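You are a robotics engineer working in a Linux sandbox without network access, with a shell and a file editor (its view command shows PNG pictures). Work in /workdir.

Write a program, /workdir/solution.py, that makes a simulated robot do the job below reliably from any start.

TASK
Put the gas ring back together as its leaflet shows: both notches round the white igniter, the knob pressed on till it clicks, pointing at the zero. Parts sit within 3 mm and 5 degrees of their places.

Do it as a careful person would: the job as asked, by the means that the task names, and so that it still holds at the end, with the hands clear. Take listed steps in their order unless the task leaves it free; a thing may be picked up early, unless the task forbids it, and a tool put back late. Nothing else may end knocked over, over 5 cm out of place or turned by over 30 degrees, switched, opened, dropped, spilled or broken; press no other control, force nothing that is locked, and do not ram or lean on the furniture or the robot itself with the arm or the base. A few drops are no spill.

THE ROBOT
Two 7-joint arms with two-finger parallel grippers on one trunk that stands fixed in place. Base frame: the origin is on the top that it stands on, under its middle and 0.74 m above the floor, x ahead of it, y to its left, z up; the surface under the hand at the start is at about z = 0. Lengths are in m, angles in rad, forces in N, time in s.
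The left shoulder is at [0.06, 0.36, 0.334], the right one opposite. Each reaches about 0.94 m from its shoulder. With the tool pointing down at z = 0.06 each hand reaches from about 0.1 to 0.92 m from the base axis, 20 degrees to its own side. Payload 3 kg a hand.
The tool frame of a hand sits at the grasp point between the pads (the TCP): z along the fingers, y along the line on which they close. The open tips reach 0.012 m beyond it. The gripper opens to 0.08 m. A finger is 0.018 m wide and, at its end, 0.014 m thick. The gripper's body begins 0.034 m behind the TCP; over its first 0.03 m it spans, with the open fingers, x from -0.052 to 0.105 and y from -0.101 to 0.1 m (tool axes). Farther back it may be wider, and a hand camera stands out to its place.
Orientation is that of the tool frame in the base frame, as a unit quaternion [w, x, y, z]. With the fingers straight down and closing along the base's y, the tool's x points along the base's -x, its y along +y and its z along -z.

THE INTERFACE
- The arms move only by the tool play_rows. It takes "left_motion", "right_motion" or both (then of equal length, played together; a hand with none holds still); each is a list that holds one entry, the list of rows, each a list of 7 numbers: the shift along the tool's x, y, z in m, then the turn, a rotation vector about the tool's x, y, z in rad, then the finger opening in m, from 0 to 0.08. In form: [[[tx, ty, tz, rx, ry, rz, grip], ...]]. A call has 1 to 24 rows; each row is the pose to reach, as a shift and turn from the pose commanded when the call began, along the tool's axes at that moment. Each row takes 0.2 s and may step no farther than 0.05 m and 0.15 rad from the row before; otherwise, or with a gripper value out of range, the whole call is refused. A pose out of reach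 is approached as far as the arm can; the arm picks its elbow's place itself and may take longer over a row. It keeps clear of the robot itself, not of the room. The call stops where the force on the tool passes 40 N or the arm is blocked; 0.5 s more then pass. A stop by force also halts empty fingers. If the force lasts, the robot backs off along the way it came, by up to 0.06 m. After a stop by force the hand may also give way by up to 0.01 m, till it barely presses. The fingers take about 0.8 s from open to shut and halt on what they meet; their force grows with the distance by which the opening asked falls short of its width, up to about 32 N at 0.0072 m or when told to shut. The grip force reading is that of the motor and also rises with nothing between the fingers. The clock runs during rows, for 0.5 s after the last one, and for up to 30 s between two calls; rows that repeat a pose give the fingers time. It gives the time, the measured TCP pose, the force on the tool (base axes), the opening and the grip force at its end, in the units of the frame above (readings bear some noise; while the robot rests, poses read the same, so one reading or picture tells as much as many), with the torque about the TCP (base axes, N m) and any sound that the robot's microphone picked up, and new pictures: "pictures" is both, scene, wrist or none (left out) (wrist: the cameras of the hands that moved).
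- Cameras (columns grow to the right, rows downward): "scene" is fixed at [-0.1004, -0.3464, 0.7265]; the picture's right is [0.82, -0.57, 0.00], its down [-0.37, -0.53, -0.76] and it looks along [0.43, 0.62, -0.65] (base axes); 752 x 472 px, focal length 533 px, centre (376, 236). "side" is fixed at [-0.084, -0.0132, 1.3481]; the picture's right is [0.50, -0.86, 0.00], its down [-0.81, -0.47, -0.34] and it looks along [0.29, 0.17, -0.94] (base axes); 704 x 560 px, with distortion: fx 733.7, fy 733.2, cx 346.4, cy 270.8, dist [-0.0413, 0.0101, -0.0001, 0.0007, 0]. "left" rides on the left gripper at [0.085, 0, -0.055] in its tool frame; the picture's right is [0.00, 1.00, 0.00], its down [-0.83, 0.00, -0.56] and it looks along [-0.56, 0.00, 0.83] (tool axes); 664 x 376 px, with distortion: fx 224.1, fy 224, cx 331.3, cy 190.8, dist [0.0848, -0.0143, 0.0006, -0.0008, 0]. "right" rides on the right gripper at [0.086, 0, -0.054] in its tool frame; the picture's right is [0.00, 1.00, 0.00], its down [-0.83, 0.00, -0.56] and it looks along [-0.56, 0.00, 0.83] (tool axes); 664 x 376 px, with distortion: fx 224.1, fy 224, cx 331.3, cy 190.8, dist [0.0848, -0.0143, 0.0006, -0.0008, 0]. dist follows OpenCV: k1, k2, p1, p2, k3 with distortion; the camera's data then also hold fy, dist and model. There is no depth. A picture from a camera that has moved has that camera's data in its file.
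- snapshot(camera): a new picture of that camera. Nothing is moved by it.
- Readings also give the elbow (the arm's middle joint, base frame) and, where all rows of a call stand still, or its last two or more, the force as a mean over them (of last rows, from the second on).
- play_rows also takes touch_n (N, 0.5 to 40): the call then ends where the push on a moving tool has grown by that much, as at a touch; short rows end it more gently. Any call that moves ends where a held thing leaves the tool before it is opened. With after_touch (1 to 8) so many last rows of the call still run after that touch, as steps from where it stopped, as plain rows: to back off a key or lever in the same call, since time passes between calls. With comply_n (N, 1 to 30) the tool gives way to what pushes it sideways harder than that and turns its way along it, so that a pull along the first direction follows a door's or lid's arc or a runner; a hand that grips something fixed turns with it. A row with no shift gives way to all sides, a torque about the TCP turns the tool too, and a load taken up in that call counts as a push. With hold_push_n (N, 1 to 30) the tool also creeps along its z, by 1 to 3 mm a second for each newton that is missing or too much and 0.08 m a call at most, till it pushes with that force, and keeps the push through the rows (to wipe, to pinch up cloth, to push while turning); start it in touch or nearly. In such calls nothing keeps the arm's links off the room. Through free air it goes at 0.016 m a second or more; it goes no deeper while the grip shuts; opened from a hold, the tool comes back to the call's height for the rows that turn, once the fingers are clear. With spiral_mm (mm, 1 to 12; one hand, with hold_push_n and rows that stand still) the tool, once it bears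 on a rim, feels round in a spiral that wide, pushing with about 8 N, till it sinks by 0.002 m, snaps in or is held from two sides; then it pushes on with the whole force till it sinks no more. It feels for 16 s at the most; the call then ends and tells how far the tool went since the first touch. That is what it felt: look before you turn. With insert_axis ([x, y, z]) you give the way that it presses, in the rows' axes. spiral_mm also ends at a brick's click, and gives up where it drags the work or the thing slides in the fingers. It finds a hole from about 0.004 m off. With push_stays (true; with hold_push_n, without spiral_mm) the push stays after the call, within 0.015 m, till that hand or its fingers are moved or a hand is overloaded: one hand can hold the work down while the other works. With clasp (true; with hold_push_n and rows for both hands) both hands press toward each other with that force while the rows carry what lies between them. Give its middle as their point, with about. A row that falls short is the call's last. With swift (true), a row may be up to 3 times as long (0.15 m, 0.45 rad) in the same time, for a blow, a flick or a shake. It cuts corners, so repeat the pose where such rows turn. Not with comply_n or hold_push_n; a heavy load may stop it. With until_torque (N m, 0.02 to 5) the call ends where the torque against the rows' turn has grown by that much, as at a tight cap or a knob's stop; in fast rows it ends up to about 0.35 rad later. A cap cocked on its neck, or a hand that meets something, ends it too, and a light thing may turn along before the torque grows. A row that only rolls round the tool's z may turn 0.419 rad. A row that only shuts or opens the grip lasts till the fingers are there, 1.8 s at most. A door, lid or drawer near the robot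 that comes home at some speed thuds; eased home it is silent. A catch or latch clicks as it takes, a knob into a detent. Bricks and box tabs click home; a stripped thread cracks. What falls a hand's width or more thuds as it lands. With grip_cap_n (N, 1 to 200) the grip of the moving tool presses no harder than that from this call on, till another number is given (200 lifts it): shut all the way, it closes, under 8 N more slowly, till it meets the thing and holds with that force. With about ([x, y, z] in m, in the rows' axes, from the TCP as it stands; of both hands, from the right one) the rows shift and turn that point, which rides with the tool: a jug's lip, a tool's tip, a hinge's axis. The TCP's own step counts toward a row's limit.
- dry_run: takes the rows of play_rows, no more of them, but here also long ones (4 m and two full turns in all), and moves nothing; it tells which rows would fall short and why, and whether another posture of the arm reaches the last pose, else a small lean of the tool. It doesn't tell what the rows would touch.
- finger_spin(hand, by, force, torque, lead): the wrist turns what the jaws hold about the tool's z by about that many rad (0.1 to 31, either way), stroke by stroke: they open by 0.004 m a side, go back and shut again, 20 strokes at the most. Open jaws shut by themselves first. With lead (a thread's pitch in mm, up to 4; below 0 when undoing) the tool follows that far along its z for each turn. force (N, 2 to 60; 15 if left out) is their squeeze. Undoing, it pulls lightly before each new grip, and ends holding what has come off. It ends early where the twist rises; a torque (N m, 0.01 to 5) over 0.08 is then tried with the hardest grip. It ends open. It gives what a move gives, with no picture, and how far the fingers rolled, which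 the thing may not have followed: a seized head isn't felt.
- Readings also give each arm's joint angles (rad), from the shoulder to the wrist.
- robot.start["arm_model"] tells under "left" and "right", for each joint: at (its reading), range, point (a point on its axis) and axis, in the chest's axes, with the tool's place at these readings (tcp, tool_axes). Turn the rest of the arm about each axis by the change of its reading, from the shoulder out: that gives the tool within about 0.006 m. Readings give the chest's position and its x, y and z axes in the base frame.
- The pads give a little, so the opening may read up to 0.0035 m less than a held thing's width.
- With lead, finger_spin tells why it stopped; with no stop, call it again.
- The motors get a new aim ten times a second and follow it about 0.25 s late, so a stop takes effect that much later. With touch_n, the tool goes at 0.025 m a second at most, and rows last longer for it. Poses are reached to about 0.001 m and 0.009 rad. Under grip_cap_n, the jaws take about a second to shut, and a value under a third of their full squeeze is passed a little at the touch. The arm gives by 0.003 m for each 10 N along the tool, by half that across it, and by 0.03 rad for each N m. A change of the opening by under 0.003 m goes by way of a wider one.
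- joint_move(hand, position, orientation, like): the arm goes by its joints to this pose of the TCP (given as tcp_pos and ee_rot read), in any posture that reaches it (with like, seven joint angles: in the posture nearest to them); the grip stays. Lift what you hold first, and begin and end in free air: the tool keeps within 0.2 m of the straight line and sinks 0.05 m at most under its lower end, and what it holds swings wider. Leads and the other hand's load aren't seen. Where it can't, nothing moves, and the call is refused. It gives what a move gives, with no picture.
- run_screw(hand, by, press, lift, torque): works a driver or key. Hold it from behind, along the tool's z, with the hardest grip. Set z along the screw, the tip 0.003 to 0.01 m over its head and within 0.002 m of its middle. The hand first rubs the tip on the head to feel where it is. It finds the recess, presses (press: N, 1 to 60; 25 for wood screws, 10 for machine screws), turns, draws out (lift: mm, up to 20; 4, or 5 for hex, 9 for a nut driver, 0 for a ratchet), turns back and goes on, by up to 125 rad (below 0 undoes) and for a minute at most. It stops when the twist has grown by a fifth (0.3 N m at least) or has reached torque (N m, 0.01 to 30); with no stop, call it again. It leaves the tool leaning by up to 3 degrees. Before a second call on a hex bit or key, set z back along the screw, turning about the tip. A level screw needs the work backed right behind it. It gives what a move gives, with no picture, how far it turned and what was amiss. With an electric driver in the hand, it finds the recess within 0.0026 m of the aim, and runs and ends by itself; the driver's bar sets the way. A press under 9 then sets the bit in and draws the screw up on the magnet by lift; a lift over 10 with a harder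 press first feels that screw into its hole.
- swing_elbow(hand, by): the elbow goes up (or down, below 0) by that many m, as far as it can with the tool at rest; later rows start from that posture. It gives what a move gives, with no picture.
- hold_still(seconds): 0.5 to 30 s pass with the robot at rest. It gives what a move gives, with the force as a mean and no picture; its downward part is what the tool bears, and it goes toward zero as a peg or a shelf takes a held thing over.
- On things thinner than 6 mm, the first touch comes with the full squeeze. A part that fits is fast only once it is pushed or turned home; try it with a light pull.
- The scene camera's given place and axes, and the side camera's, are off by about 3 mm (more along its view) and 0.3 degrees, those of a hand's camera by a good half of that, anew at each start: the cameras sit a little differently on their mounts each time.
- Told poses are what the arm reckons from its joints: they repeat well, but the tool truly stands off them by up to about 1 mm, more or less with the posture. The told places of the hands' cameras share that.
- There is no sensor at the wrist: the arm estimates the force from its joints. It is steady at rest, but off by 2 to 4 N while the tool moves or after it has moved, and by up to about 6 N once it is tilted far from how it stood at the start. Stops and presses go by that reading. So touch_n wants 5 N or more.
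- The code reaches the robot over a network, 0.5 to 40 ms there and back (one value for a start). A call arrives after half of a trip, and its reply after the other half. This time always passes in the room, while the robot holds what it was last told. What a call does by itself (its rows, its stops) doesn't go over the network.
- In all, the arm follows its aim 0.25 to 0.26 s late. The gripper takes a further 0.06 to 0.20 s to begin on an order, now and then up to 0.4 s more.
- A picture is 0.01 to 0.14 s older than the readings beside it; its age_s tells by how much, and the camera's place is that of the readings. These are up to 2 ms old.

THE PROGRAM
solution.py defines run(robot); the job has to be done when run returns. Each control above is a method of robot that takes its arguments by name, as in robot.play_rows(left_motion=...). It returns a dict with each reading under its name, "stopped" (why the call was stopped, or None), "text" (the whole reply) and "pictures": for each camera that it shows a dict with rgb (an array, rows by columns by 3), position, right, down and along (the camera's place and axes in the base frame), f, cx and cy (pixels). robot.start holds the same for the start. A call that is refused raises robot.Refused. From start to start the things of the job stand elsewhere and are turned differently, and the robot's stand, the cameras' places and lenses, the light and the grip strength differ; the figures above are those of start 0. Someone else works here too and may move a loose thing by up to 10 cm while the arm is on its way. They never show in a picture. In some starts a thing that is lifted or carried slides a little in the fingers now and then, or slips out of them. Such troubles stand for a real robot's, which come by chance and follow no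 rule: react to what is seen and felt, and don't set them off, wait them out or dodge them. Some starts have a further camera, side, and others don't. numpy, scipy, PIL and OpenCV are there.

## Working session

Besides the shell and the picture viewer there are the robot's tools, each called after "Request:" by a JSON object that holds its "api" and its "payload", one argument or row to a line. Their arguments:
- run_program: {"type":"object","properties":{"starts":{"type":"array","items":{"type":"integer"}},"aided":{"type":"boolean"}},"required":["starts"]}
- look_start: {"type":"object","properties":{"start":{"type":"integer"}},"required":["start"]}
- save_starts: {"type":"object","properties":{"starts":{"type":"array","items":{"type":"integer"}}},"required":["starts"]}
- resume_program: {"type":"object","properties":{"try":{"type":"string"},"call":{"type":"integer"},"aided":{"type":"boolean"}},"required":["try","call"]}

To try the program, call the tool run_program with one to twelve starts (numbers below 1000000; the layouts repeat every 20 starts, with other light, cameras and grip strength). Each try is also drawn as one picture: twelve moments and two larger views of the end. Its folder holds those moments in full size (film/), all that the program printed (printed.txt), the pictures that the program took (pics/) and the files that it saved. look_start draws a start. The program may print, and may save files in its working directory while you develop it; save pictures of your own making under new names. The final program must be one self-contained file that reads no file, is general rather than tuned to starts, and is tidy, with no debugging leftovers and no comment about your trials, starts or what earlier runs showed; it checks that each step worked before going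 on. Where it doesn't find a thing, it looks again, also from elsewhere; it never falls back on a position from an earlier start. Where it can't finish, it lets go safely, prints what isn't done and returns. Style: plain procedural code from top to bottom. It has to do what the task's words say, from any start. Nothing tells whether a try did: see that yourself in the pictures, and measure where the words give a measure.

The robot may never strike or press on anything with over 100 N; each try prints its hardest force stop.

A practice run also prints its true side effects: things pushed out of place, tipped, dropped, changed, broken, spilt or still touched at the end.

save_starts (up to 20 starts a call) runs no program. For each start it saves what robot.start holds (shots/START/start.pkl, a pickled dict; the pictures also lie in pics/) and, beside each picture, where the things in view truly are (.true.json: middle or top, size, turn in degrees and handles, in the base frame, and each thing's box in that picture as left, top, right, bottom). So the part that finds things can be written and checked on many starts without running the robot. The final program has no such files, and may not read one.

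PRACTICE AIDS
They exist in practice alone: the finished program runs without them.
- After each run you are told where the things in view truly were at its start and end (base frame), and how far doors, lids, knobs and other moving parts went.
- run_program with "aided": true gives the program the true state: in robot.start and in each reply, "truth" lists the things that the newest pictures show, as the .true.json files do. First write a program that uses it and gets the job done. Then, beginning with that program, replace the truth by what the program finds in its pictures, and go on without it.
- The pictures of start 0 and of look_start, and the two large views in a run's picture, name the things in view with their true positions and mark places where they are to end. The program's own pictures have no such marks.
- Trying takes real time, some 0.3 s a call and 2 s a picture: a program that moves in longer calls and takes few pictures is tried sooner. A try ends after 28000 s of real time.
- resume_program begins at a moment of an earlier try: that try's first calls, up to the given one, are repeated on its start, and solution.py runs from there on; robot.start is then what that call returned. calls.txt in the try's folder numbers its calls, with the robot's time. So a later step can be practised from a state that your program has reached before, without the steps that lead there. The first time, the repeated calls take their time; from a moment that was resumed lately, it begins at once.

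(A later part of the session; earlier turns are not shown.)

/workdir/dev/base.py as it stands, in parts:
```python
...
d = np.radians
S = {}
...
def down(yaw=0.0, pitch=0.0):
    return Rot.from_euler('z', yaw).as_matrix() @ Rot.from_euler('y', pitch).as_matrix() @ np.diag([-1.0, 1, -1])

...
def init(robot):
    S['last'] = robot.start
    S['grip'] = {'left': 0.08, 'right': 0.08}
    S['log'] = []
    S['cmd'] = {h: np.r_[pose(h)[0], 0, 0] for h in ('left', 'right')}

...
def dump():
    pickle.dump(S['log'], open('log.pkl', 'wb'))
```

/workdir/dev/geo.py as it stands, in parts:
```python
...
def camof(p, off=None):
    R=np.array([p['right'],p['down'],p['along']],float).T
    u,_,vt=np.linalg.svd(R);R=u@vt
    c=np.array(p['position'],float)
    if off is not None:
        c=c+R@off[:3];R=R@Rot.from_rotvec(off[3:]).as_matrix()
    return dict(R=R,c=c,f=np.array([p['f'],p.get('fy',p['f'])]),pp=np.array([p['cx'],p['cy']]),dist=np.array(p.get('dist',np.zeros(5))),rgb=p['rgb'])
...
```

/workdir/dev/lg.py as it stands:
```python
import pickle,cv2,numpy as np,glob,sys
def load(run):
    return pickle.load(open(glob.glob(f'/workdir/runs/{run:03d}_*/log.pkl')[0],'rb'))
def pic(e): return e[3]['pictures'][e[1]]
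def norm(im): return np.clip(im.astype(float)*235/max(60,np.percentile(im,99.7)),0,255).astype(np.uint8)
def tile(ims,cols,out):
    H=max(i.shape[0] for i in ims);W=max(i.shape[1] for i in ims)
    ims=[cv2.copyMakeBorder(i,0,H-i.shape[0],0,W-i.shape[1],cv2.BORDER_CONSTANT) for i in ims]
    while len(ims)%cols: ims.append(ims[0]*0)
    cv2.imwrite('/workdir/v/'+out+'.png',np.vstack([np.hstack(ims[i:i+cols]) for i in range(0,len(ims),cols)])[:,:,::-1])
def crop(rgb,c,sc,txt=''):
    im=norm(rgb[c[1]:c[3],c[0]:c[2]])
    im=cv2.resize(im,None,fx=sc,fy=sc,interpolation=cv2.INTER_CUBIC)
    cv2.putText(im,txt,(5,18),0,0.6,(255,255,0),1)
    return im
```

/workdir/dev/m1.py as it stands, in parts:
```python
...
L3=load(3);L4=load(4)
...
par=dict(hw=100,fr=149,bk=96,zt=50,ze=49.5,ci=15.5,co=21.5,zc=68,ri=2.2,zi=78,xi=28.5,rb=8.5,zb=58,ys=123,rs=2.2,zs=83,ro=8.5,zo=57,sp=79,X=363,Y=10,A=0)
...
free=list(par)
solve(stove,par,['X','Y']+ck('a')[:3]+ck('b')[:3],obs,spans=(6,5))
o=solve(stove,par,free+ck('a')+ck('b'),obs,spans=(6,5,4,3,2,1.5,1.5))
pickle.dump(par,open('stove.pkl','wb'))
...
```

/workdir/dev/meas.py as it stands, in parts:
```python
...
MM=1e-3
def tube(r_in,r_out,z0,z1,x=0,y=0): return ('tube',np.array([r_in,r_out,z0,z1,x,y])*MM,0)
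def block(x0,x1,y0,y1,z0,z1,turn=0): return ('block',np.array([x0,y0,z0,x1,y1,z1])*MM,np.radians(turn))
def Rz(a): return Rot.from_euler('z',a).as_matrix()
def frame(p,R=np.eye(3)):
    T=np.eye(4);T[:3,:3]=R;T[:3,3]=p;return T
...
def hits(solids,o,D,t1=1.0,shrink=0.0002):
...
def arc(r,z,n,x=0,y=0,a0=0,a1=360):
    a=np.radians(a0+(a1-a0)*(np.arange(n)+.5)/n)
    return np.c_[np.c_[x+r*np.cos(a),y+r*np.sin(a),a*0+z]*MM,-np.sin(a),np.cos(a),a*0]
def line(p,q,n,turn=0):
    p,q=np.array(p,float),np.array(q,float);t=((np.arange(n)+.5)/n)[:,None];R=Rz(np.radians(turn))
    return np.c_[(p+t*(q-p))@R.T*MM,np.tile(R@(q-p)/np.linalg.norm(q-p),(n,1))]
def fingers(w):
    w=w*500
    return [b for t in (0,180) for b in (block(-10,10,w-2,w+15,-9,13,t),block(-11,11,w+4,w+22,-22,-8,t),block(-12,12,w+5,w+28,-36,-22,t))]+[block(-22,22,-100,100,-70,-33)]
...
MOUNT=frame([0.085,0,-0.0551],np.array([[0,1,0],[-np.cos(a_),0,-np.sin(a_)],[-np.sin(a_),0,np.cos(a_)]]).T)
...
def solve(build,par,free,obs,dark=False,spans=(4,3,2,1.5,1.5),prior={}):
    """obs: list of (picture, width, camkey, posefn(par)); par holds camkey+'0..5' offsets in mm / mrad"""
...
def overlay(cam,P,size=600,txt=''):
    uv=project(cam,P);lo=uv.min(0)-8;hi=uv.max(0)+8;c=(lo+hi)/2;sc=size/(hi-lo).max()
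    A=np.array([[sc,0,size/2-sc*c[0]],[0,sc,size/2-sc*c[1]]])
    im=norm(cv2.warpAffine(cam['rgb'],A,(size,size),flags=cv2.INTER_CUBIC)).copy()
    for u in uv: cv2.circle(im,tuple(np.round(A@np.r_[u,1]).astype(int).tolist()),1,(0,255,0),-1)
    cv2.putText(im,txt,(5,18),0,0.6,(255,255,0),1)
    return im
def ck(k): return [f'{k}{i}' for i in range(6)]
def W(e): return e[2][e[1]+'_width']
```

View /workdir/v/a.png

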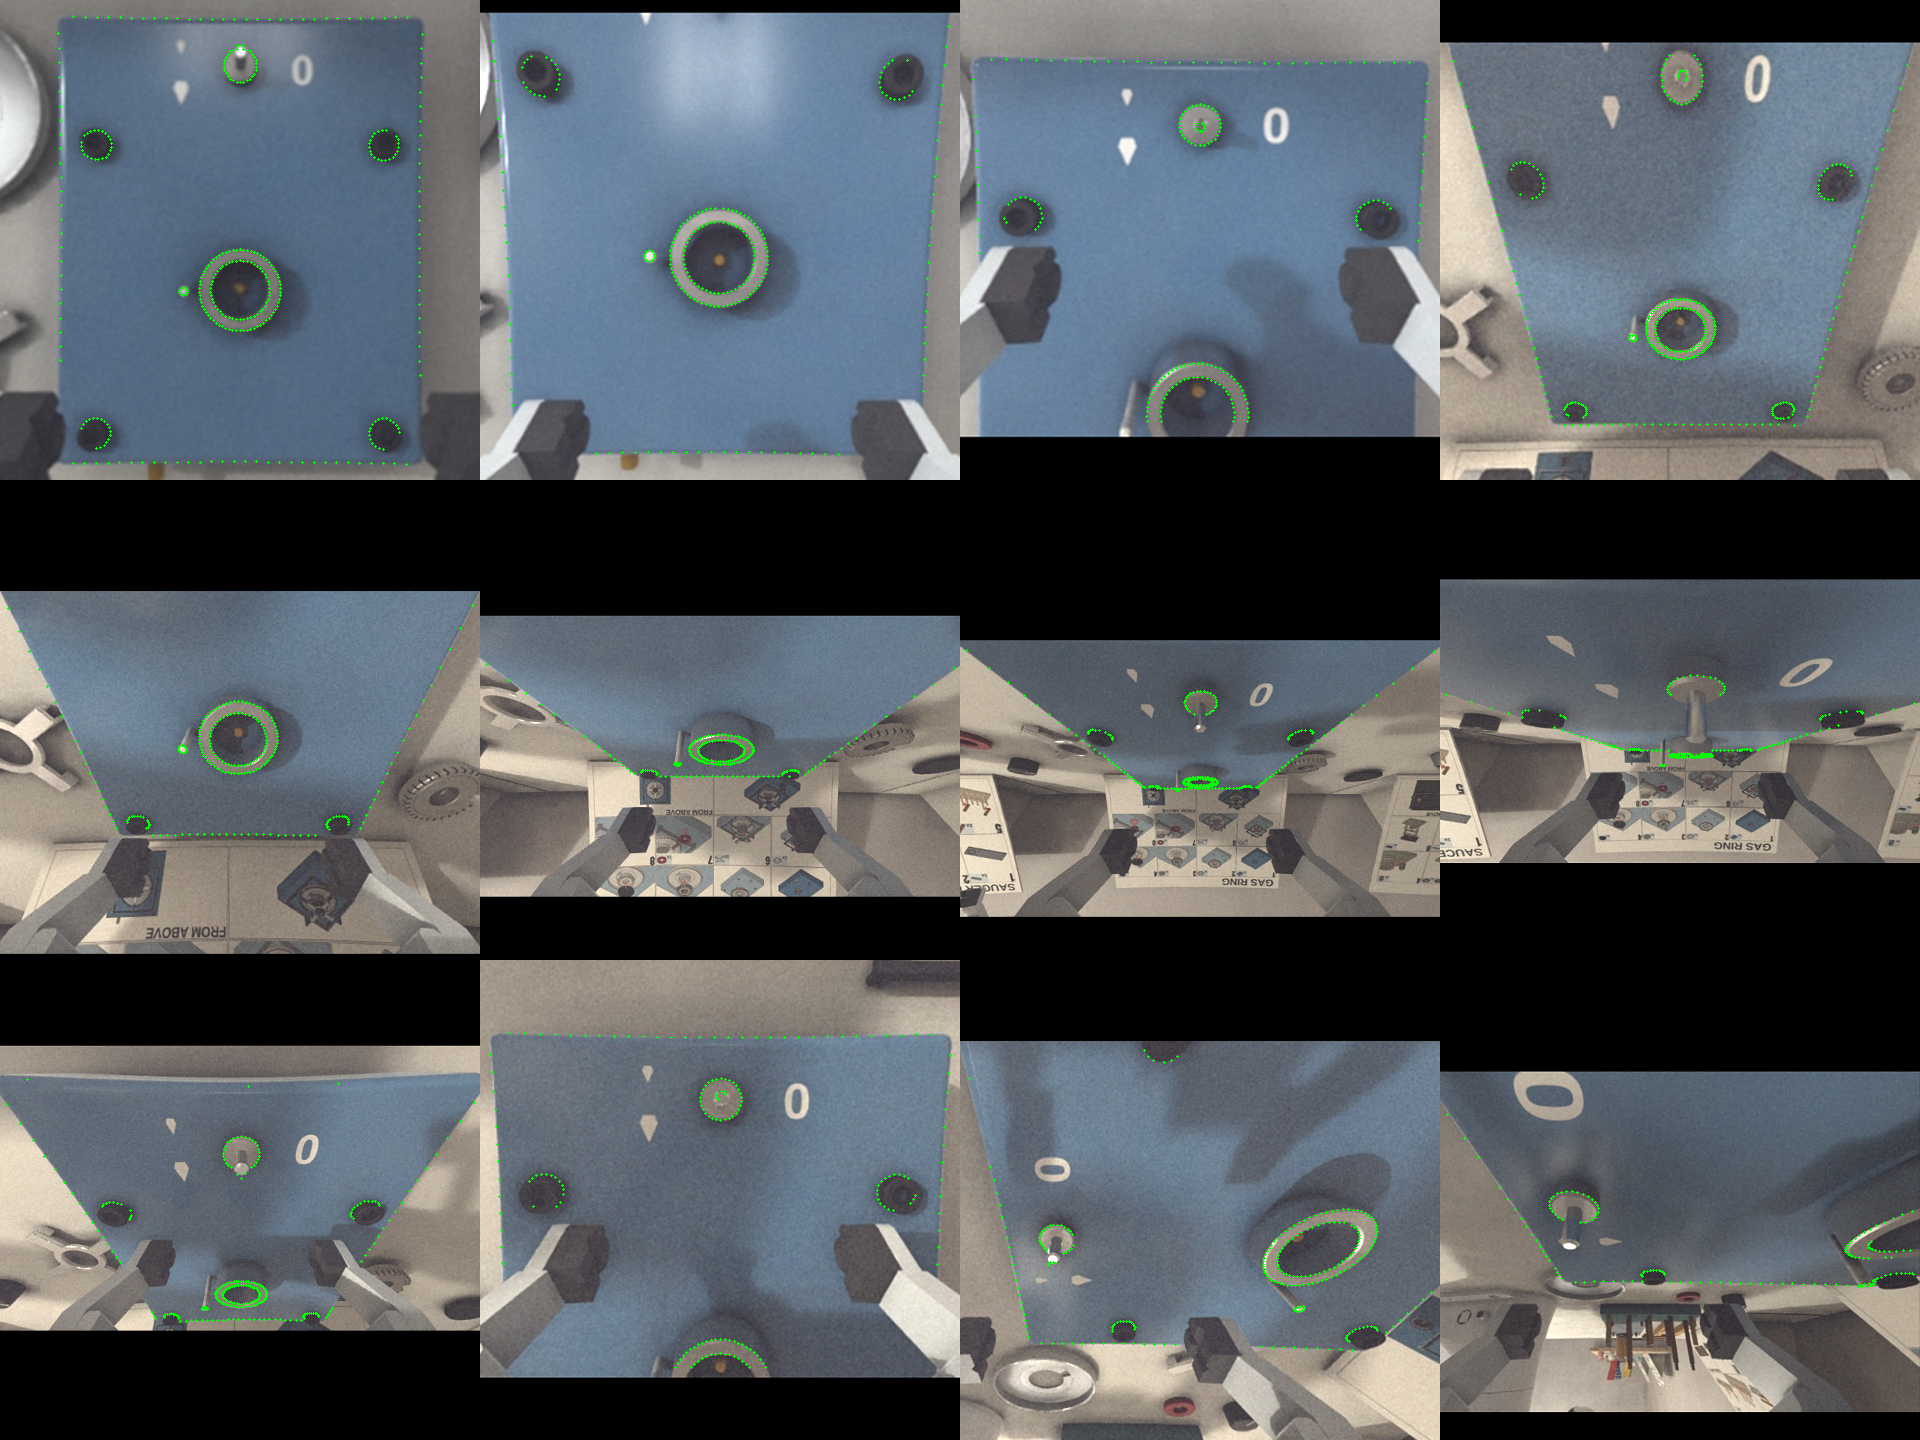

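```bash
cd /workdir/dev; sed -i 's/^par=dict(hw.*/par=dict(hw=98,fr=146.5,bk=94.3,zt=57.6,ze=57.2,ci=15.2,co=20.9,zc=73.7,ri=2.06,zi=82.6,xi=28,rb=8.5,zb=64,ys=119.5,rs=2.2,zs=81,ro=8.1,zo=63,sp=78,X=362,Y=10,A=0)/; s/spans=(6,5,4,3,2,1.5,1.5)/spans=(3,3,2,2,1.5,1.5)/; s/^tile.*//; s/spans=(6,5)/spans=(3,3)/' m1.py
cat >> m1.py <<'E'
def near(x,c,r): 
    cam,P=x;return cam,P[np.linalg.norm(P[:,:2]-c,axis=1)<r]
ims=[overlay(*near(o[i],(0.243,0.01),0.012),380) for i in (7,8,11)]+[overlay(*near(o[i],(0.284,-0.068),0.012),380) for i in (1,11)]
L5=load(5)
C={k:par['b'+k[1]] for k in ck('l')}
def table(q): return frame(np.array([q['X'],q['Y'],q.get('Z',0)])*MM,Rz(np.radians(q['A'])))
def free6(k,T0): return lambda q: T0@frame(np.array([q.get(k+str(i),0) for i in range(3)])*MM,Rot.from_rotvec(np.array([q.get(k+str(i),0) for i in range(3,6)])*MM*10).as_matrix())
def tcp(e,h):
    q=e[2][h+'_ee_rot'];return frame(e[2][h+'_tcp_pos'],Rot.from_quat([*q[1:],q[0]]).as_matrix())
def held(L,i0,idx,T0):
    h=L[i0][1];G=np.linalg.inv(tcp(L[i0],h))@T0
    return [(pic(L[i]),W(L[i]),L[i][1][0],free6('h',tcp(L[i],h)@G)) for i in idx]
def crown(q):
    globals().update(q)
    return np.vstack([arc(ro,z2,60),arc(ro,z1,60),arc(ri,zt,40),arc(rs,0,40),arc(rs,z1,40),arc(rh,0,30)]),[tube(ri,ro,z1,min(z2,zt)),tube(rh,rs,0,z1)]
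q=dict(ro=28.5,ri=11,z1=9,z2=22,zt=22,rs=14,rh=11,X=444,Y=193,A=86);f=list(q);q.update(C)
obs=[(pic(L5[i]),W(L5[i]),'l',table) for i in (17,)]+held(L5,18,(20,21,22),table(q))
solve(crown,q,ck('h')+['X','Y'],obs,spans=(6,4))
o=solve(crown,q,f+ck('h'),obs);ims+=[overlay(*x,380) for x in o[:3]]
def cap(q):
    globals().update(q)
    return np.vstack([arc(ro,z2,60),arc(ro,z1,60),arc(ri,zt,40),arc(rs,0,40)]),[tube(0,ro,z1,z2),tube(0,rs,0,z1),tube(0,ri,z2,zt)]
q=dict(ro=28.5,ri=20,z1=6,z2=12,zt=14,rs=9.5,X=530,Y=364,A=0);f=list(q);q.update(C)
obs=[(pic(L5[i]),W(L5[i]),'l',table) for i in (23,)]+held(L5,24,(26,27),table(q))
solve(cap,q,ck('h')+['X','Y'],obs,spans=(6,4),dark=True)
o=solve(cap,q,f+ck('h'),obs,dark=True);ims+=[overlay(*x,380) for x in o[:2]]
def star(q):
    globals().update(q)
    E=[arc(ri,12,50),arc(ri,z1,50)];so=[tube(ri,ro,z1,12)]
    for t in (0,90,180,270):
        E+=[arc(ro,12,10,0,0,t+20,t+70),arc(ro,z1,10,0,0,t+20,t+70),line((L,-w,12),(L,w,12),6,t),line((24,w,12),(L,w,12),10,t),line((24,-w,12),(L,-w,12),10,t),line((xt,w,0),(L,w,0),5,t),line((xt,-w,0),(L,-w,0),5,t),line((xt,-w,0),(xt,-w,z1),4,t),line((xt,w,0),(xt,w,z1),4,t),line((xt,wi,0),(L,wi,0),5,t),line((xt,-wi,0),(L,-wi,0),5,t)]
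        so+=[block(20,L,-w,w,z1,12,t),block(xt,L,wi,w,0,z1,t),block(xt,L,-w,-wi,0,z1,t)]
    return np.vstack(E),so
q=dict(ro=24,ri=17.5,z1=8,L=52,w=6.7,wi=4.7,xt=40,X=413,Y=-178,A=123);f=list(q)
T0=table(dict(X=399,Y=-180,A=123))
obs=[(pic(L3[14]),0.08,'c',table),(pic(L5[6]),0.07,'r',free6('g',T0))]+held(L5,7,(9,10,11,12),T0)
solve(star,q,ck('h')+['X','Y','g0','g1'],obs,spans=(6,4))
o=solve(star,q,f+ck('h')+['g0','g1','g5'],obs);ims+=[overlay(*o[i],380) for i in (0,3,5)]
def knob(q):
    globals().update(q)
    return np.vstack([arc(r0,0,60),arc(r1,z2,60),arc(r2,z3,60)]),[tube(0,r0,0,2),tube(0,r1,0,z2),tube(0,r2,z2,z3)]
q=dict(r0=18,r1=18,r2=17,z2=21,z3=22,X=469,Y=-313,A=0);f=list(q)
obs=[(pic(L5[i]),W(L5[i]),'r',table) for i in (0,)]+held(L5,1,(3,4),table(q))
solve(knob,q,ck('h')+['X','Y'],obs,spans=(6,4),dark=True)
o=solve(knob,q,f+ck('h'),obs,dark=True);ims+=[overlay(*x,380) for x in o[1:2]]
def collar(q):
    globals().update(q)
    return np.vstack([arc(ro,0,60),arc(ro,z2,60),arc(ri,z2,40),arc(ri,0,40)]),[tube(ri,ro,0,z2)]
q=dict(ro=19.5,ri=9.5,z2=8,X=389,Y=-311,A=0);f=list(q)
obs=[(pic(L4[i]),W(L4[i]),'r',table) for i in (7,)]+held(L4,8,(9,10,11),table(q))
solve(collar,q,ck('h')+['X','Y'],obs,spans=(6,4))
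o=solve(collar,q,f+ck('h'),obs)
def pan(q):
    globals().update(q)
    E=[arc(ro,13,100),arc(ri,13,100),arc(rh,zf,50,0,0,15,345),arc(rn,zf,5,0,0,-an,an),line((rh,0,zf),(rn,0,zf),6,an),line((rh,0,zf),(rn,0,zf),6,-an)]
    return np.vstack(E),[tube(ri,ro,0,13)]
q=dict(ro=62,ri=60,rh=22,rn=33,an=10,zf=2,X=251,Y=-180,A=-6);f=list(q)
obs=[(pic(L3[i]),0.08,'c',table) for i in (12,13)]
solve(pan,q,['X','Y'],obs,spans=(6,4))
o=solve(pan,q,f,obs);ims+=[overlay(*x,380) for x in o[1:2]]
tile(ims,5,'a')
E
python3 m1.py
```

```text
{'X': 361.8, 'Y': 10.07, 'a0': -0.53, 'a1': -0.62, 'a2': 0.14, 'b0': -0.98, 'b1': 0.0, 'b2': 1.77} n 4287 med 0.466
{'hw': 98.04, 'fr': 146.48, 'bk': 94.44, 'zt': 58.76, 'ze': 57.18, 'ci': 15.21, 'co': 20.88, 'zc': 73.81, 'ri': 2.08, 'zi': 82.66, 'xi': 27.93, 'rb': 8.77, 'zb': 64.17, 'ys': 119.08, 'rs': 2.01, 'zs': 80.37, 'ro': 7.89, 'zo': 63.92, 'sp': 77.97, 'X': 361.92, 'Y': 10.1, 'A': -0.63, 'a0': -0.65, 'a1': -0.54, 'a2': -0.09, 'a3': -0.29, 'a4': 0.82, 'a5': -3.55, 'b0': -1.19, 'b1': -0.37, 'b2': 2.01, 'b3': -4.23, 'b4': 1.72, 'b5': 0.66} n 4151 med 0.279
{'h0': 0.55, 'h1': -1.35, 'h2': -0.85, 'h3': 0.07, 'h4': 0.71, 'h5': 1.99, 'X': 443.92, 'Y': 193.41} n 510 med 0.415
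{'ro': 28.53, 'ri': 11.52, 'z1': 9.55, 'z2': 21.76, 'zt': 21.8, 'rs': 14.11, 'rh': 10.98, 'X': 443.83, 'Y': 193.28, 'A': 86.02, 'h0': 0.63, 'h1': -1.38, 'h2': -0.88, 'h3': -0.33, 'h4': 0.55, 'h5': -9.12} n 465 med 0.176
{'h0': 0.29, 'h1': 0.29, 'h2': -1.03, 'h3': -0.11, 'h4': -1.64, 'h5': -1.01, 'X': 530.16, 'Y': 363.84} n 209 med 0.357
{'ro': 28.64, 'ri': 18.93, 'z1': 7.22, 'z2': 12.72, 'zt': 13.88, 'rs': 9.09, 'X': 529.66, 'Y': 364.02, 'A': 0.6, 'h0': -1.42, 'h1': 0.32, 'h2': -1.42, 'h3': -0.06, 'h4': 0.3, 'h5': -1.07} n 205 med 0.103
{'h0': -0.47, 'h1': -1.43, 'h2': 0.05, 'h3': -0.44, 'h4': -0.2, 'h5': -0.54, 'X': 412.02, 'Y': -176.79, 'g0': -1.07, 'g1': -0.5} n 1563 med 0.622
{'ro': 24.66, 'ri': 18.38, 'z1': 7.86, 'L': 52.1, 'w': 6.93, 'wi': 4.27, 'xt': 41.05, 'X': 412.13, 'Y': -176.95, 'A': 123.43, 'h0': -0.95, 'h1': -1.17, 'h2': 0.14, 'h3': -0.42, 'h4': -0.17, 'h5': -0.46, 'g0': -0.77, 'g1': -0.87, 'g5': -0.1} n 1437 med 0.331
{'h0': -0.74, 'h1': 0.57, 'h2': -0.31, 'h3': -0.91, 'h4': 0.22, 'h5': -1.6, 'X': 465.81, 'Y': -310.31} n 161 med 0.192
{'r0': 17.63, 'r1': 17.69, 'r2': 16.49, 'z2': 21.03, 'z3': 22.14, 'X': 466.17, 'Y': -305.78, 'A': 0.13, 'h0': -0.67, 'h1': 1.33, 'h2': -0.14, 'h3': 0.39, 'h4': 0.01, 'h5': -1.66} n 158 med 0.163
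{'h0': -0.92, 'h1': -0.53, 'h2': -0.37, 'h3': -4.74, 'h4': 1.21, 'h5': 0.19, 'X': 387.46, 'Y': -309.09} n 499 med 0.814
{'ro': 21.07, 'ri': 10.08, 'z2': 7.49, 'X': 387.63, 'Y': -308.84, 'A': 6.21, 'h0': -1.18, 'h1': 1.09, 'h2': 0.31, 'h3': -1.05, 'h4': 0.67, 'h5': 0.16} n 524 med 0.334
{'X': 250.05, 'Y': -179.22} n 535 med 0.564
{'ro': 60.66, 'ri': 60.66, 'rh': 22.63, 'rn': 33.03, 'an': 11.22, 'zf': 2.22, 'X': 250.36, 'Y': -178.69, 'A': -6.58} n 509 med 0.25
```

View /workdir/v/a.png

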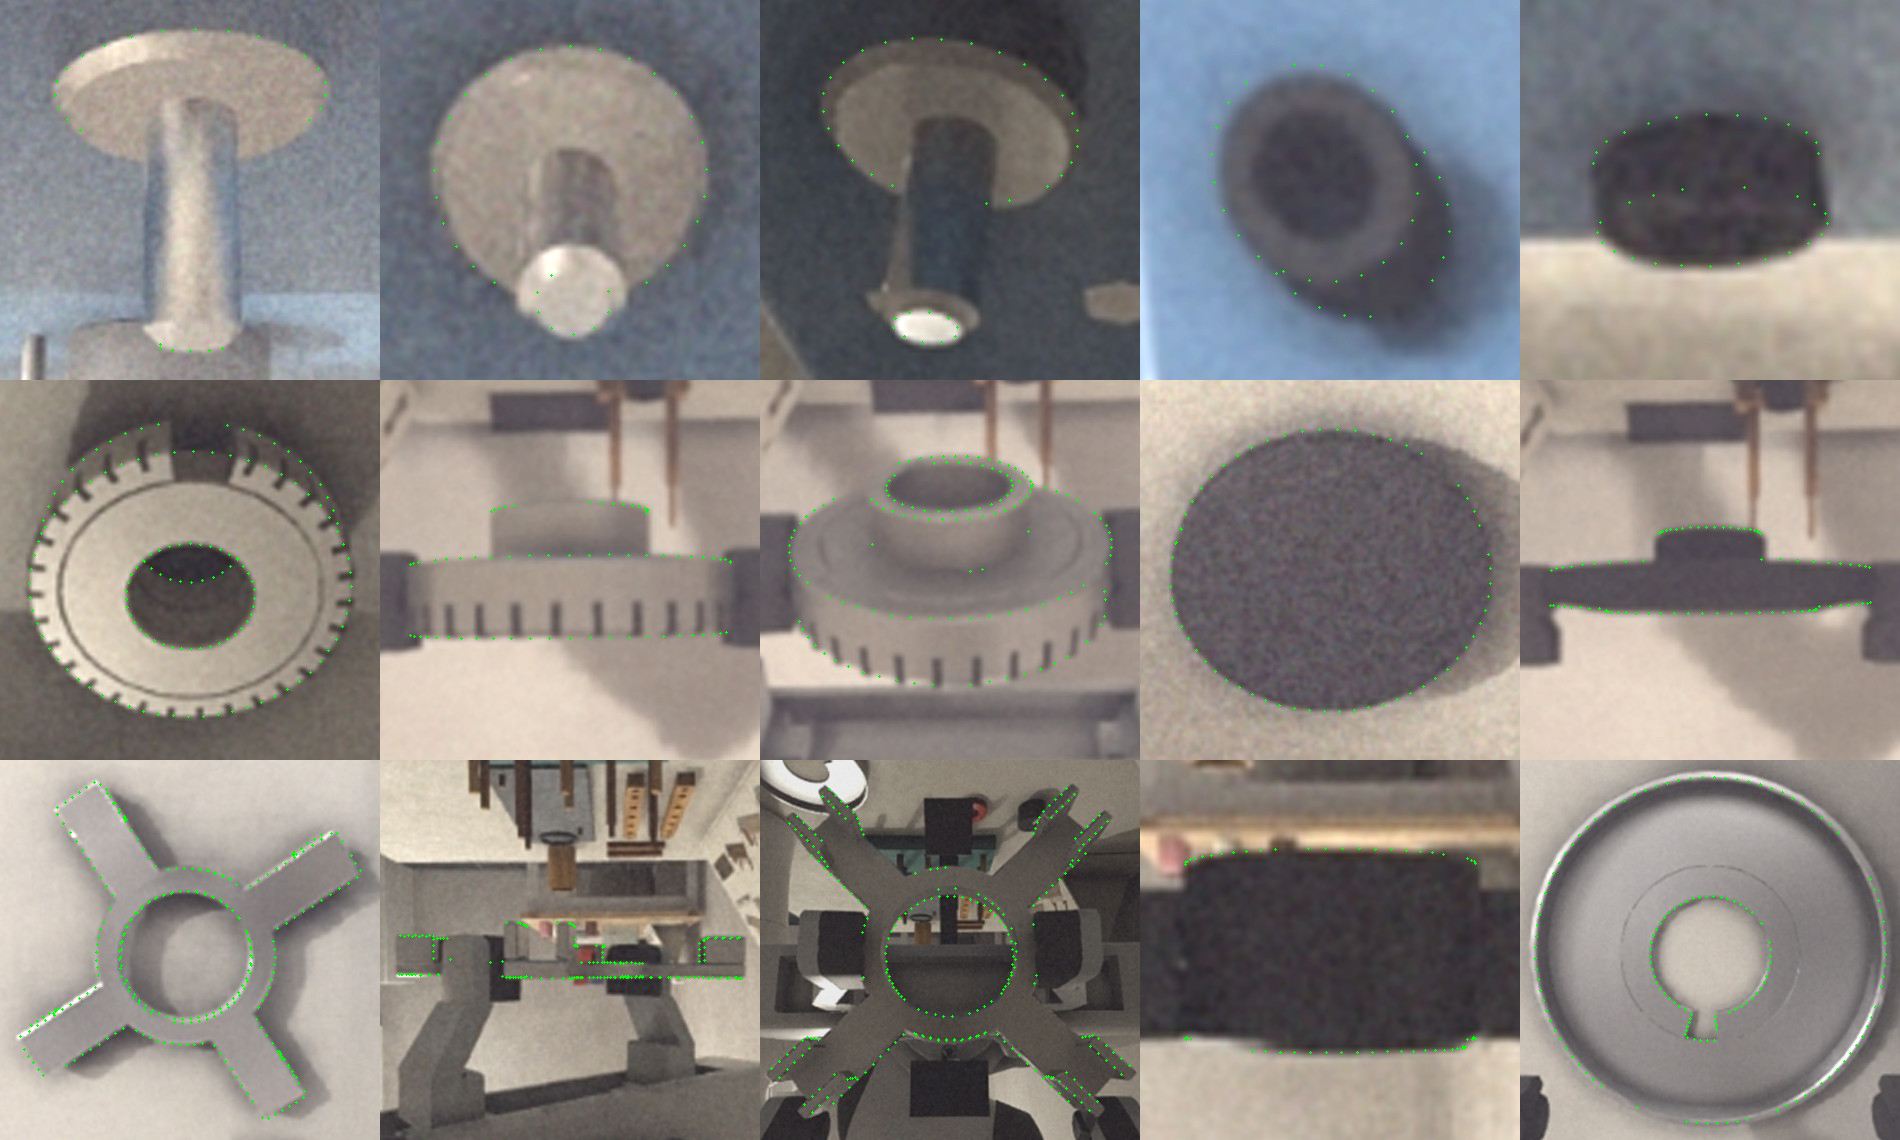

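```bash
cd /workdir; cat > dev/e4.py <<'E'
def both(robot, goals, **kw):
    n = 1
    for h, b in goals.items():
        a = S['cmd'][h]; b = np.array(b)
        n = max(n, int(np.ceil(max(np.linalg.norm((b - a)[:3]) / 0.045, np.linalg.norm((b - a)[3:]) / 0.13))))
    args = {}
    for h, b in goals.items():
        c = S['cmd'][h]; b = np.array(b); R0 = down(*c[3:])
        way = [c + (b - c) * (i + 1) / n for i in range(n)] + [b]
        args[h + '_motion'] = [[list(map(float, np.r_[R0.T @ (w[:3] - c[:3]), Rot.from_matrix(R0.T @ down(*w[3:])).as_rotvec(), 0.08])) for w in way]]
        S['cmd'][h] = b
    r = robot.play_rows(**args, **kw)
    S['last'] = r
    if r['stopped'] or 'reach' in r['text']: print(r['text'][-400:])
    return r
def keep(r, tag):
    for h in ('left', 'right'):
        S['log'].append((tag, h, {k: v for k, v in r.items() if k != 'pictures'}, {'pictures': {h: r['pictures'][h]}}))
def run(robot):
    init(robot)
    both(robot, {h: [*S['cmd'][h][:2], 0.36, 0, 0] for h in ('left', 'right')})
    r = both(robot, {'left': [0.40, 0.32, 0.36, 0, d(30)], 'right': [0.40, -0.16, 0.36, 0, d(30)]}, pictures='wrist')
    keep(r, 'first')
    tr = {t['name']: t for t in r['truth']}
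    y = tr['gas ring']['centre'][1]
    for x, z, p, ks in ((0.48, 0.33, 15, (0, 1, 2)), (0.32, 0.31, 34, (2, 1, 0))):
        for k in ks:
            keep(both(robot, {'left': [x, y + 0.08 + 0.12 * k, z, 0, d(p)], 'right': [x, min(y - 0.16, 0.22) - 0.24 + 0.12 * k, z, 0, d(p)]}, pictures='wrist'), 'survey')
    print(tr['gas ring'])
    dump()
E
cat dev/base.py dev/e4.py > solution.py
```

```text
(no output)
```

Request:
{"api": "run_program", "payload": {
  "starts": [0,7,11,12,13,14],
  "aided": true
}}

```text
start 0: the program ran to its end; ended at 12 s after 8 calls; force stops 0; side effects: none; picture: runs/006_start0/film.png
truly, at the start (base frame, m): drip pan middle [0.186, 0.032, 0.007], turned 128.0 degrees; burner crown middle [0.391, 0.421, 0.011], turned -75.0 degrees; burner cap middle [0.5, 0.558, 0.007], turned -35.0 degrees; pan support middle [0.224, 0.489, 0.025], turned 10.0 degrees; coffee pot star middle [0.356, 0.08, 0.006], turned 167.0 degrees; knob collar middle [0.354, -0.038, 0.004], turned -137.0 degrees; gas knob middle [0.458, 0.081, 0.011], turned -100.0 degrees; gas ring leaflet middle [0.616, 0.221, 0.133], turned -87.0 degrees; toy pail middle [0.436, 0.65, 0.017], turned 120.0 degrees; grey stone ring middle [0.346, 0.665, 0.006], turned 90.0 degrees; short peg middle [0.414, -0.143, 0.041], turned 90.0 degrees; red stone ring middle [0.251, 0.665, 0.006], turned 123.0 degrees; tall peg middle [0.37, -0.143, 0.062], turned 90.0 degrees; gas ring middle [0.346, 0.26, 0.042], turned -90.0 degrees; tall peg middle [0.414, -0.187, 0.062], turned 90.0 degrees; roof knob middle [0.426, 0.71, 0.009], turned 90.0 degrees
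truly, at the end (base frame, m): drip pan middle [0.186, 0.032, 0.007], turned 128.0 degrees; burner crown middle [0.391, 0.421, 0.011], turned -75.0 degrees; burner cap middle [0.5, 0.558, 0.007], turned -35.0 degrees; pan support middle [0.224, 0.489, 0.025], turned 10.0 degrees; coffee pot star middle [0.356, 0.08, 0.006], turned 167.0 degrees; knob collar middle [0.354, -0.038, 0.004], turned -137.0 degrees; gas knob middle [0.458, 0.081, 0.011], turned -100.0 degrees; tall peg middle [0.282, -0.143, 0.062], turned 90.0 degrees; tall peg middle [0.37, -0.143, 0.062], turned 90.0 degrees; tall peg middle [0.282, -0.187, 0.062], turned 90.0 degrees; short peg middle [0.326, -0.143, 0.041], turned 90.0 degrees; tall peg middle [0.414, -0.187, 0.062], turned 90.0 degrees; short peg middle [0.326, -0.187, 0.041], turned 90.0 degrees; short peg middle [0.37, -0.187, 0.041], turned 90.0 degrees; short peg middle [0.238, -0.143, 0.041], turned 90.0 degrees; short peg middle [0.414, -0.143, 0.041], turned 90.0 degrees
{'name': 'gas ring', 'centre': [0.346, 0.26, 0.042], 'size': [0.2, 0.264, 0.083], 'yaw': -90.0, 'tilt': 0, 'foot_top_z': [0.0, 0.083]}

start 7: the program ran to its end; ended at 13 s after 8 calls; force stops 0; side effects: none; picture: runs/006_start7/film.png
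truly, at the start (base frame, m): drip pan middle [0.251, -0.18, 0.007], turned -6.0 degrees; burner crown middle [0.364, 0.241, 0.011], turned -32.0 degrees; burner cap middle [0.48, 0.307, 0.007], turned 91.0 degrees; pan support middle [0.217, 0.266, 0.025], turned -98.0 degrees; coffee pot star middle [0.413, -0.178, 0.006], turned 123.0 degrees; knob collar middle [0.383, -0.3, 0.004], turned -58.0 degrees; gas knob middle [0.482, -0.406, 0.011], turned 166.0 degrees; gas ring leaflet middle [0.63, -0.03, 0.133], turned -89.0 degrees; tall peg middle [0.414, -0.437, 0.062], turned 90.0 degrees; short peg middle [0.414, -0.393, 0.041], turned 90.0 degrees; tall peg middle [0.37, -0.393, 0.062], turned 90.0 degrees; gas ring middle [0.346, 0.01, 0.042], turned -90.0 degrees; short peg middle [0.37, -0.437, 0.041], turned 90.0 degrees; short peg middle [0.326, -0.393, 0.041], turned 90.0 degrees; short peg middle [0.326, -0.437, 0.041], turned 90.0 degrees; tall peg middle [0.282, -0.393, 0.062], turned 90.0 degrees
truly, at the end (base frame, m): drip pan middle [0.251, -0.18, 0.007], turned -6.0 degrees; burner crown middle [0.364, 0.241, 0.011], turned -32.0 degrees; burner cap middle [0.48, 0.307, 0.007], turned 91.0 degrees; pan support middle [0.217, 0.266, 0.025], turned -98.0 degrees; coffee pot star middle [0.413, -0.178, 0.006], turned 123.0 degrees; knob collar middle [0.383, -0.3, 0.004], turned -58.0 degrees; gas knob middle [0.482, -0.406, 0.011], turned 166.0 degrees; tall peg middle [0.282, -0.393, 0.062], turned 90.0 degrees; tall peg middle [0.37, -0.393, 0.062], turned 90.0 degrees; tall peg middle [0.282, -0.437, 0.062], turned 90.0 degrees; short peg middle [0.326, -0.393, 0.041], turned 90.0 degrees; tall peg middle [0.414, -0.437, 0.062], turned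 90.0 degrees; short peg middle [0.326, -0.437, 0.041], turned 90.0 degrees; short peg middle [0.37, -0.437, 0.041], turned 90.0 degrees; short peg middle [0.238, -0.393, 0.041], turned 90.0 degrees; short peg middle [0.414, -0.393, 0.041], turned 90.0 degrees
{'name': 'gas ring', 'centre': [0.346, 0.01, 0.042], 'size': [0.2, 0.264, 0.083], 'yaw': -90.0, 'tilt': 0, 'foot_top_z': [0.0, 0.083]}

start 11: the program ran to its end; ended at 12 s after 8 calls; force stops 0; side effects: none; picture: runs/006_start11/film.png
truly, at the start (base frame, m): drip pan middle [0.217, 0.169, 0.007], turned -165.0 degrees; burner crown middle [0.467, 0.619, 0.011], turned -80.0 degrees; burner cap middle [0.368, 0.644, 0.007], turned -142.0 degrees; pan support middle [0.168, 0.683, 0.025], turned 79.0 degrees; coffee pot star middle [0.384, 0.223, 0.006], turned 117.0 degrees; knob collar middle [0.501, 0.212, 0.004], turned 97.0 degrees; gas knob middle [0.517, 0.097, 0.011], turned 106.0 degrees; tall peg middle [0.414, 0.013, 0.062], turned 90.0 degrees; short peg middle [0.414, 0.057, 0.041], turned 90.0 degrees; tall peg middle [0.37, 0.057, 0.062], turned 90.0 degrees; gas ring leaflet middle [0.63, 0.46, 0.133], turned -90.0 degrees; short peg middle [0.37, 0.013, 0.041], turned 90.0 degrees; gas ring middle [0.346, 0.46, 0.042], turned -90.0 degrees; short peg middle [0.326, 0.057, 0.041], turned 90.0 degrees; saucer rack leaflet middle [0.63, -0.2, 0.133], turned -90.0 degrees; short peg middle [0.326, 0.013, 0.041], turned 90.0 degrees
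truly, at the end (base frame, m): drip pan middle [0.217, 0.169, 0.007], turned -165.0 degrees; burner crown middle [0.467, 0.619, 0.011], turned -80.0 degrees; burner cap middle [0.368, 0.644, 0.007], turned -142.0 degrees; pan support middle [0.168, 0.683, 0.025], turned 79.0 degrees; coffee pot star middle [0.384, 0.223, 0.006], turned 117.0 degrees; knob collar middle [0.501, 0.212, 0.004], turned 97.0 degrees; gas knob middle [0.517, 0.097, 0.011], turned 106.0 degrees; tall peg middle [0.282, 0.013, 0.062], turned 90.0 degrees; tall peg middle [0.282, 0.057, 0.062], turned 90.0 degrees; tall peg middle [0.37, 0.057, 0.062], turned 90.0 degrees; tall peg middle [0.414, 0.013, 0.062], turned 90.0 degrees; short peg middle [0.326, 0.013, 0.041], turned 90.0 degrees; short peg middle [0.37, 0.013, 0.041], turned 90.0 degrees; short peg middle [0.326, 0.057, 0.041], turned 90.0 degrees; short peg middle [0.238, 0.013, 0.041], turned 90.0 degrees; gas ring middle [0.346, 0.46, 0.042], turned -90.0 degrees
{'name': 'gas ring', 'centre': [0.346, 0.46, 0.042], 'size': [0.2, 0.264, 0.083], 'yaw': -90.0, 'tilt': 0, 'foot_top_z': [0.0, 0.083]}

start 12: the program ran to its end; ended at 15 s after 8 calls; force stops 0; side effects: none; picture: runs/006_start12/film.png
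truly, at the start (base frame, m): drip pan middle [0.291, -0.227, 0.007], turned 173.0 degrees; burner crown middle [0.461, 0.268, 0.011], turned 13.0 degrees; burner cap middle [0.45, 0.147, 0.007], turned -135.0 degrees; pan support middle [0.223, 0.196, 0.025], turned 180.0 degrees; coffee pot star middle [0.445, -0.222, 0.006], turned 129.0 degrees; knob collar middle [0.628, -0.344, 0.004], turned 133.0 degrees; gas knob middle [0.474, -0.375, 0.011], turned 15.0 degrees; gas ring leaflet middle [0.635, -0.084, 0.133], turned -89.0 degrees; gas ring middle [0.346, -0.04, 0.042], turned -90.0 degrees; tall peg middle [0.414, -0.487, 0.062], turned 90.0 degrees; tall peg middle [0.37, -0.443, 0.062], turned 90.0 degrees; short peg middle [0.414, -0.443, 0.041], turned 90.0 degrees; short peg middle [0.37, -0.487, 0.041], turned 90.0 degrees; short peg middle [0.326, -0.443, 0.041], turned 90.0 degrees; tall peg middle [0.282, -0.443, 0.062], turned 90.0 degrees; short peg middle [0.326, -0.487, 0.041], turned 90.0 degrees
truly, at the end (base frame, m): drip pan middle [0.291, -0.227, 0.007], turned 173.0 degrees; burner crown middle [0.461, 0.268, 0.011], turned 13.0 degrees; burner cap middle [0.45, 0.147, 0.007], turned -135.0 degrees; pan support middle [0.223, 0.196, 0.025], turned 180.0 degrees; coffee pot star middle [0.445, -0.222, 0.006], turned 129.0 degrees; knob collar middle [0.628, -0.344, 0.004], turned 133.0 degrees; gas knob middle [0.474, -0.375, 0.011], turned 15.0 degrees; tall peg middle [0.282, -0.443, 0.062], turned 90.0 degrees; tall peg middle [0.37, -0.443, 0.062], turned 90.0 degrees; tall peg middle [0.282, -0.487, 0.062], turned 90.0 degrees; short peg middle [0.326, -0.443, 0.041], turned 90.0 degrees; tall peg middle [0.414, -0.487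, 0.062], turned 90.0 degrees; short peg middle [0.326, -0.487, 0.041], turned 90.0 degrees; short peg middle [0.37, -0.487, 0.041], turned 90.0 degrees; short peg middle [0.238, -0.443, 0.041], turned 90.0 degrees; short peg middle [0.238, -0.487, 0.041], turned 90.0 degrees
{'name': 'gas ring', 'centre': [0.346, -0.04, 0.042], 'size': [0.2, 0.264, 0.083], 'yaw': -90.0, 'tilt': 0, 'foot_top_z': [0.0, 0.083]}

start 13: the program ran to its end; ended at 13 s after 8 calls; force stops 0; side effects: none; picture: runs/006_start13/film.png
truly, at the start (base frame, m): drip pan middle [0.064, -0.149, 0.007], turned -59.0 degrees; burner crown middle [0.388, 0.223, 0.011], turned -5.0 degrees; burner cap middle [0.404, 0.31, 0.007], turned -80.0 degrees; pan support middle [0.23, 0.26, 0.025], turned -8.0 degrees; coffee pot star middle [0.262, -0.213, 0.006], turned -94.0 degrees; knob collar middle [0.334, -0.319, 0.004], turned -159.0 degrees; gas knob middle [0.399, -0.256, 0.011], turned 114.0 degrees; gas ring leaflet middle [0.561, -0.045, 0.133], turned -87.0 degrees; short peg middle [0.364, -0.393, 0.041], turned 90.0 degrees; tall peg middle [0.32, -0.393, 0.062], turned 90.0 degrees; tall peg middle [0.364, -0.437, 0.062], turned 90.0 degrees; short peg middle [0.32, -0.437, 0.041], turned 90.0 degrees; short peg middle [0.276, -0.393, 0.041], turned 90.0 degrees; tall peg middle [0.232, -0.393, 0.062], turned 90.0 degrees; short peg middle [0.276, -0.437, 0.041], turned 90.0 degrees; tall peg middle [0.232, -0.437, 0.062], turned 90.0 degrees
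truly, at the end (base frame, m): drip pan middle [0.064, -0.149, 0.007], turned -59.0 degrees; burner crown middle [0.388, 0.223, 0.011], turned -5.0 degrees; burner cap middle [0.404, 0.31, 0.007], turned -80.0 degrees; pan support middle [0.23, 0.26, 0.025], turned -8.0 degrees; coffee pot star middle [0.262, -0.213, 0.006], turned -94.0 degrees; knob collar middle [0.334, -0.319, 0.004], turned -159.0 degrees; gas knob middle [0.399, -0.256, 0.011], turned 114.0 degrees; tall peg middle [0.32, -0.393, 0.062], turned 90.0 degrees; tall peg middle [0.364, -0.437, 0.062], turned 90.0 degrees; tall peg middle [0.232, -0.393, 0.062], turned 90.0 degrees; tall peg middle [0.232, -0.437, 0.062], turned 90.0 degrees; short peg middle [0.364, -0.393, 0.041], turned 90.0 degrees; short peg middle [0.276, -0.393, 0.041], turned 90.0 degrees; short peg middle [0.32, -0.437, 0.041], turned 90.0 degrees; short peg middle [0.276, -0.437, 0.041], turned 90.0 degrees; gas ring middle [0.296, 0.01, 0.042], turned -90.0 degrees
{'name': 'gas ring', 'centre': [0.296, 0.01, 0.042], 'size': [0.2, 0.264, 0.083], 'yaw': -90.0, 'tilt': 0, 'foot_top_z': [0.0, 0.083]}

start 14: the program ran to its end; ended at 13 s after 8 calls; force stops 0; side effects: none; picture: runs/006_start14/film.png
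truly, at the start (base frame, m): drip pan middle [0.206, -0.244, 0.007], turned 27.0 degrees; burner crown middle [0.444, 0.193, 0.011], turned 86.0 degrees; burner cap middle [0.53, 0.364, 0.007], turned 162.0 degrees; pan support middle [0.093, 0.182, 0.025], turned 178.0 degrees; coffee pot star middle [0.399, -0.18, 0.006], turned 123.0 degrees; knob collar middle [0.389, -0.311, 0.004], turned 42.0 degrees; gas knob middle [0.469, -0.313, 0.011], turned -115.0 degrees; saucer rack leaflet middle [0.63, -0.65, 0.133], turned -90.0 degrees; tall peg middle [0.414, -0.437, 0.062], turned 90.0 degrees; short peg middle [0.414, -0.393, 0.041], turned 90.0 degrees; gas ring leaflet middle [0.624, 0.001, 0.133], turned -89.0 degrees; tall peg middle [0.37, -0.393, 0.062], turned 90.0 degrees; short peg middle [0.37, -0.437, 0.041], turned 90.0 degrees; short peg middle [0.326, -0.393, 0.041], turned 90.0 degrees; short peg middle [0.326, -0.437, 0.041], turned 90.0 degrees; peg rail middle [0.463, -0.65, 0.009], turned 90.0 degrees
truly, at the end (base frame, m): drip pan middle [0.206, -0.244, 0.007], turned 27.0 degrees; burner crown middle [0.444, 0.193, 0.011], turned 86.0 degrees; burner cap middle [0.53, 0.364, 0.007], turned 162.0 degrees; pan support middle [0.093, 0.182, 0.025], turned 178.0 degrees; coffee pot star middle [0.399, -0.18, 0.006], turned 123.0 degrees; knob collar middle [0.389, -0.311, 0.004], turned 42.0 degrees; gas knob middle [0.469, -0.313, 0.011], turned -115.0 degrees; tall peg middle [0.282, -0.393, 0.062], turned 90.0 degrees; tall peg middle [0.37, -0.393, 0.062], turned 90.0 degrees; tall peg middle [0.282, -0.437, 0.062], turned 90.0 degrees; short peg middle [0.326, -0.393, 0.041], turned 90.0 degrees; tall peg middle [0.414, -0.437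, 0.062], turned 90.0 degrees; short peg middle [0.326, -0.437, 0.041], turned 90.0 degrees; short peg middle [0.37, -0.437, 0.041], turned 90.0 degrees; short peg middle [0.238, -0.393, 0.041], turned 90.0 degrees; short peg middle [0.238, -0.437, 0.041], turned 90.0 degrees
{'name': 'gas ring', 'centre': [0.346, 0.01, 0.042], 'size': [0.2, 0.264, 0.083], 'yaw': -90.0, 'tilt': 0, 'foot_top_z': [0.0, 0.083]}
```

```bash
cd /workdir/dev; cat >> lg.py <<'E'
def loads(run,s):
    return pickle.load(open(f'/workdir/runs/{run:03d}_start{s}/log.pkl','rb'))
E
cat > h1.py <<'E'
from meas import *
import time
CELL=0.0025
def prep(p):
    cam=camof(p);H,W=cam['rgb'].shape[:2]
    K=np.array([[cam['f'][0],0,cam['pp'][0]],[0,cam['f'][1],cam['pp'][1]],[0,0,1]])
    im=cv2.undistort(cam['rgb'],K,cam['dist']).astype(np.float32)
    u,v=np.meshgrid(np.arange(0,W,4)+1.5,np.arange(0,H,4)+1.5)
    D=(np.stack([u,v,u*0+1],-1).reshape(-1,3)@np.linalg.inv(K).T)@MOUNT[:3,:3].T
    m=hits(fingers(0.08),MOUNT[:3,3],D,9,-0.003).reshape(u.shape)
    m=cv2.resize((~m).astype(np.float32),(W,H),interpolation=cv2.INTER_NEAREST)
    l=np.log(im+15);g=l.mean(2)
    f=np.dstack([g,1.5*(l[...,0]-l[...,2]),1.5*(l[...,1]-g)])
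    blur=lambda a,s:cv2.GaussianBlur(a,(0,0),s)
    f=(blur(f,1.0)-blur(f*m[...,None],4)/(blur(m,4)[...,None]+1e-3))*m[...,None]
    f=f/np.sqrt(blur((f*f).sum(2),3)+0.04**2)[...,None]
    return cam,K,np.dstack([f,m]),(f*f).sum(2)
def heightmap(views,x0,y0,nx,ny):
    V=[prep(p) for p in views]
    zs=0.42-1/np.linspace(1/0.424,1/0.145,110)
    Sc=[]
    for z in zs:
        S=0;Q=0
        for cam,K,f,q in V:
            A=K@cam['R'].T@np.array([[0,CELL,x0-cam['c'][0]],[CELL,0,y0-cam['c'][1]],[0,0,z-cam['c'][2]]])
            S=S+cv2.warpPerspective(f,A,(ny,nx),flags=cv2.INTER_LINEAR|cv2.WARP_INVERSE_MAP)
            Q=Q+cv2.warpPerspective(q,A,(ny,nx),flags=cv2.INTER_LINEAR|cv2.WARP_INVERSE_MAP)
        n=S[...,3]
        cov=(S[...,0]**2+S[...,1]**2+S[...,2]**2-Q)/np.maximum(n*(n-1),1)
        var=Q/np.maximum(n,1)
        b=lambda a:cv2.GaussianBlur(a,(0,0),1.8)
        Sc.append(b(cov)/(b(var)+0.06)-0.9/np.maximum(n,1))
    Sc=np.array(Sc)
    return zs,Sc
if __name__=='__main__':
  ims=[]
  for s in (7,11,12,14):
    L=loads(6,s);t=time.time()
    y={7:.01,11:.46,12:-.04,14:.01}[s]
    zs,Sc=heightmap([pic(e) for e in L],0,y-0.65,320,500)
    print(time.time()-t)
    h=zs[Sc.argmax(0)];c=Sc.max(0)
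    im=cv2.applyColorMap(np.clip(h/0.2*255+10,0,255).astype(np.uint8),cv2.COLORMAP_TURBO)[:,:,::-1]*(c>0.42)[...,None]
    ims.append(cv2.resize(im.astype(np.uint8),None,fx=2,fy=2,interpolation=0))
  tile(ims,2,'a')
E
python3 h1.py
```

```text
4.149996995925903
4.2355265617370605
4.19877815246582
4.410549879074097
```

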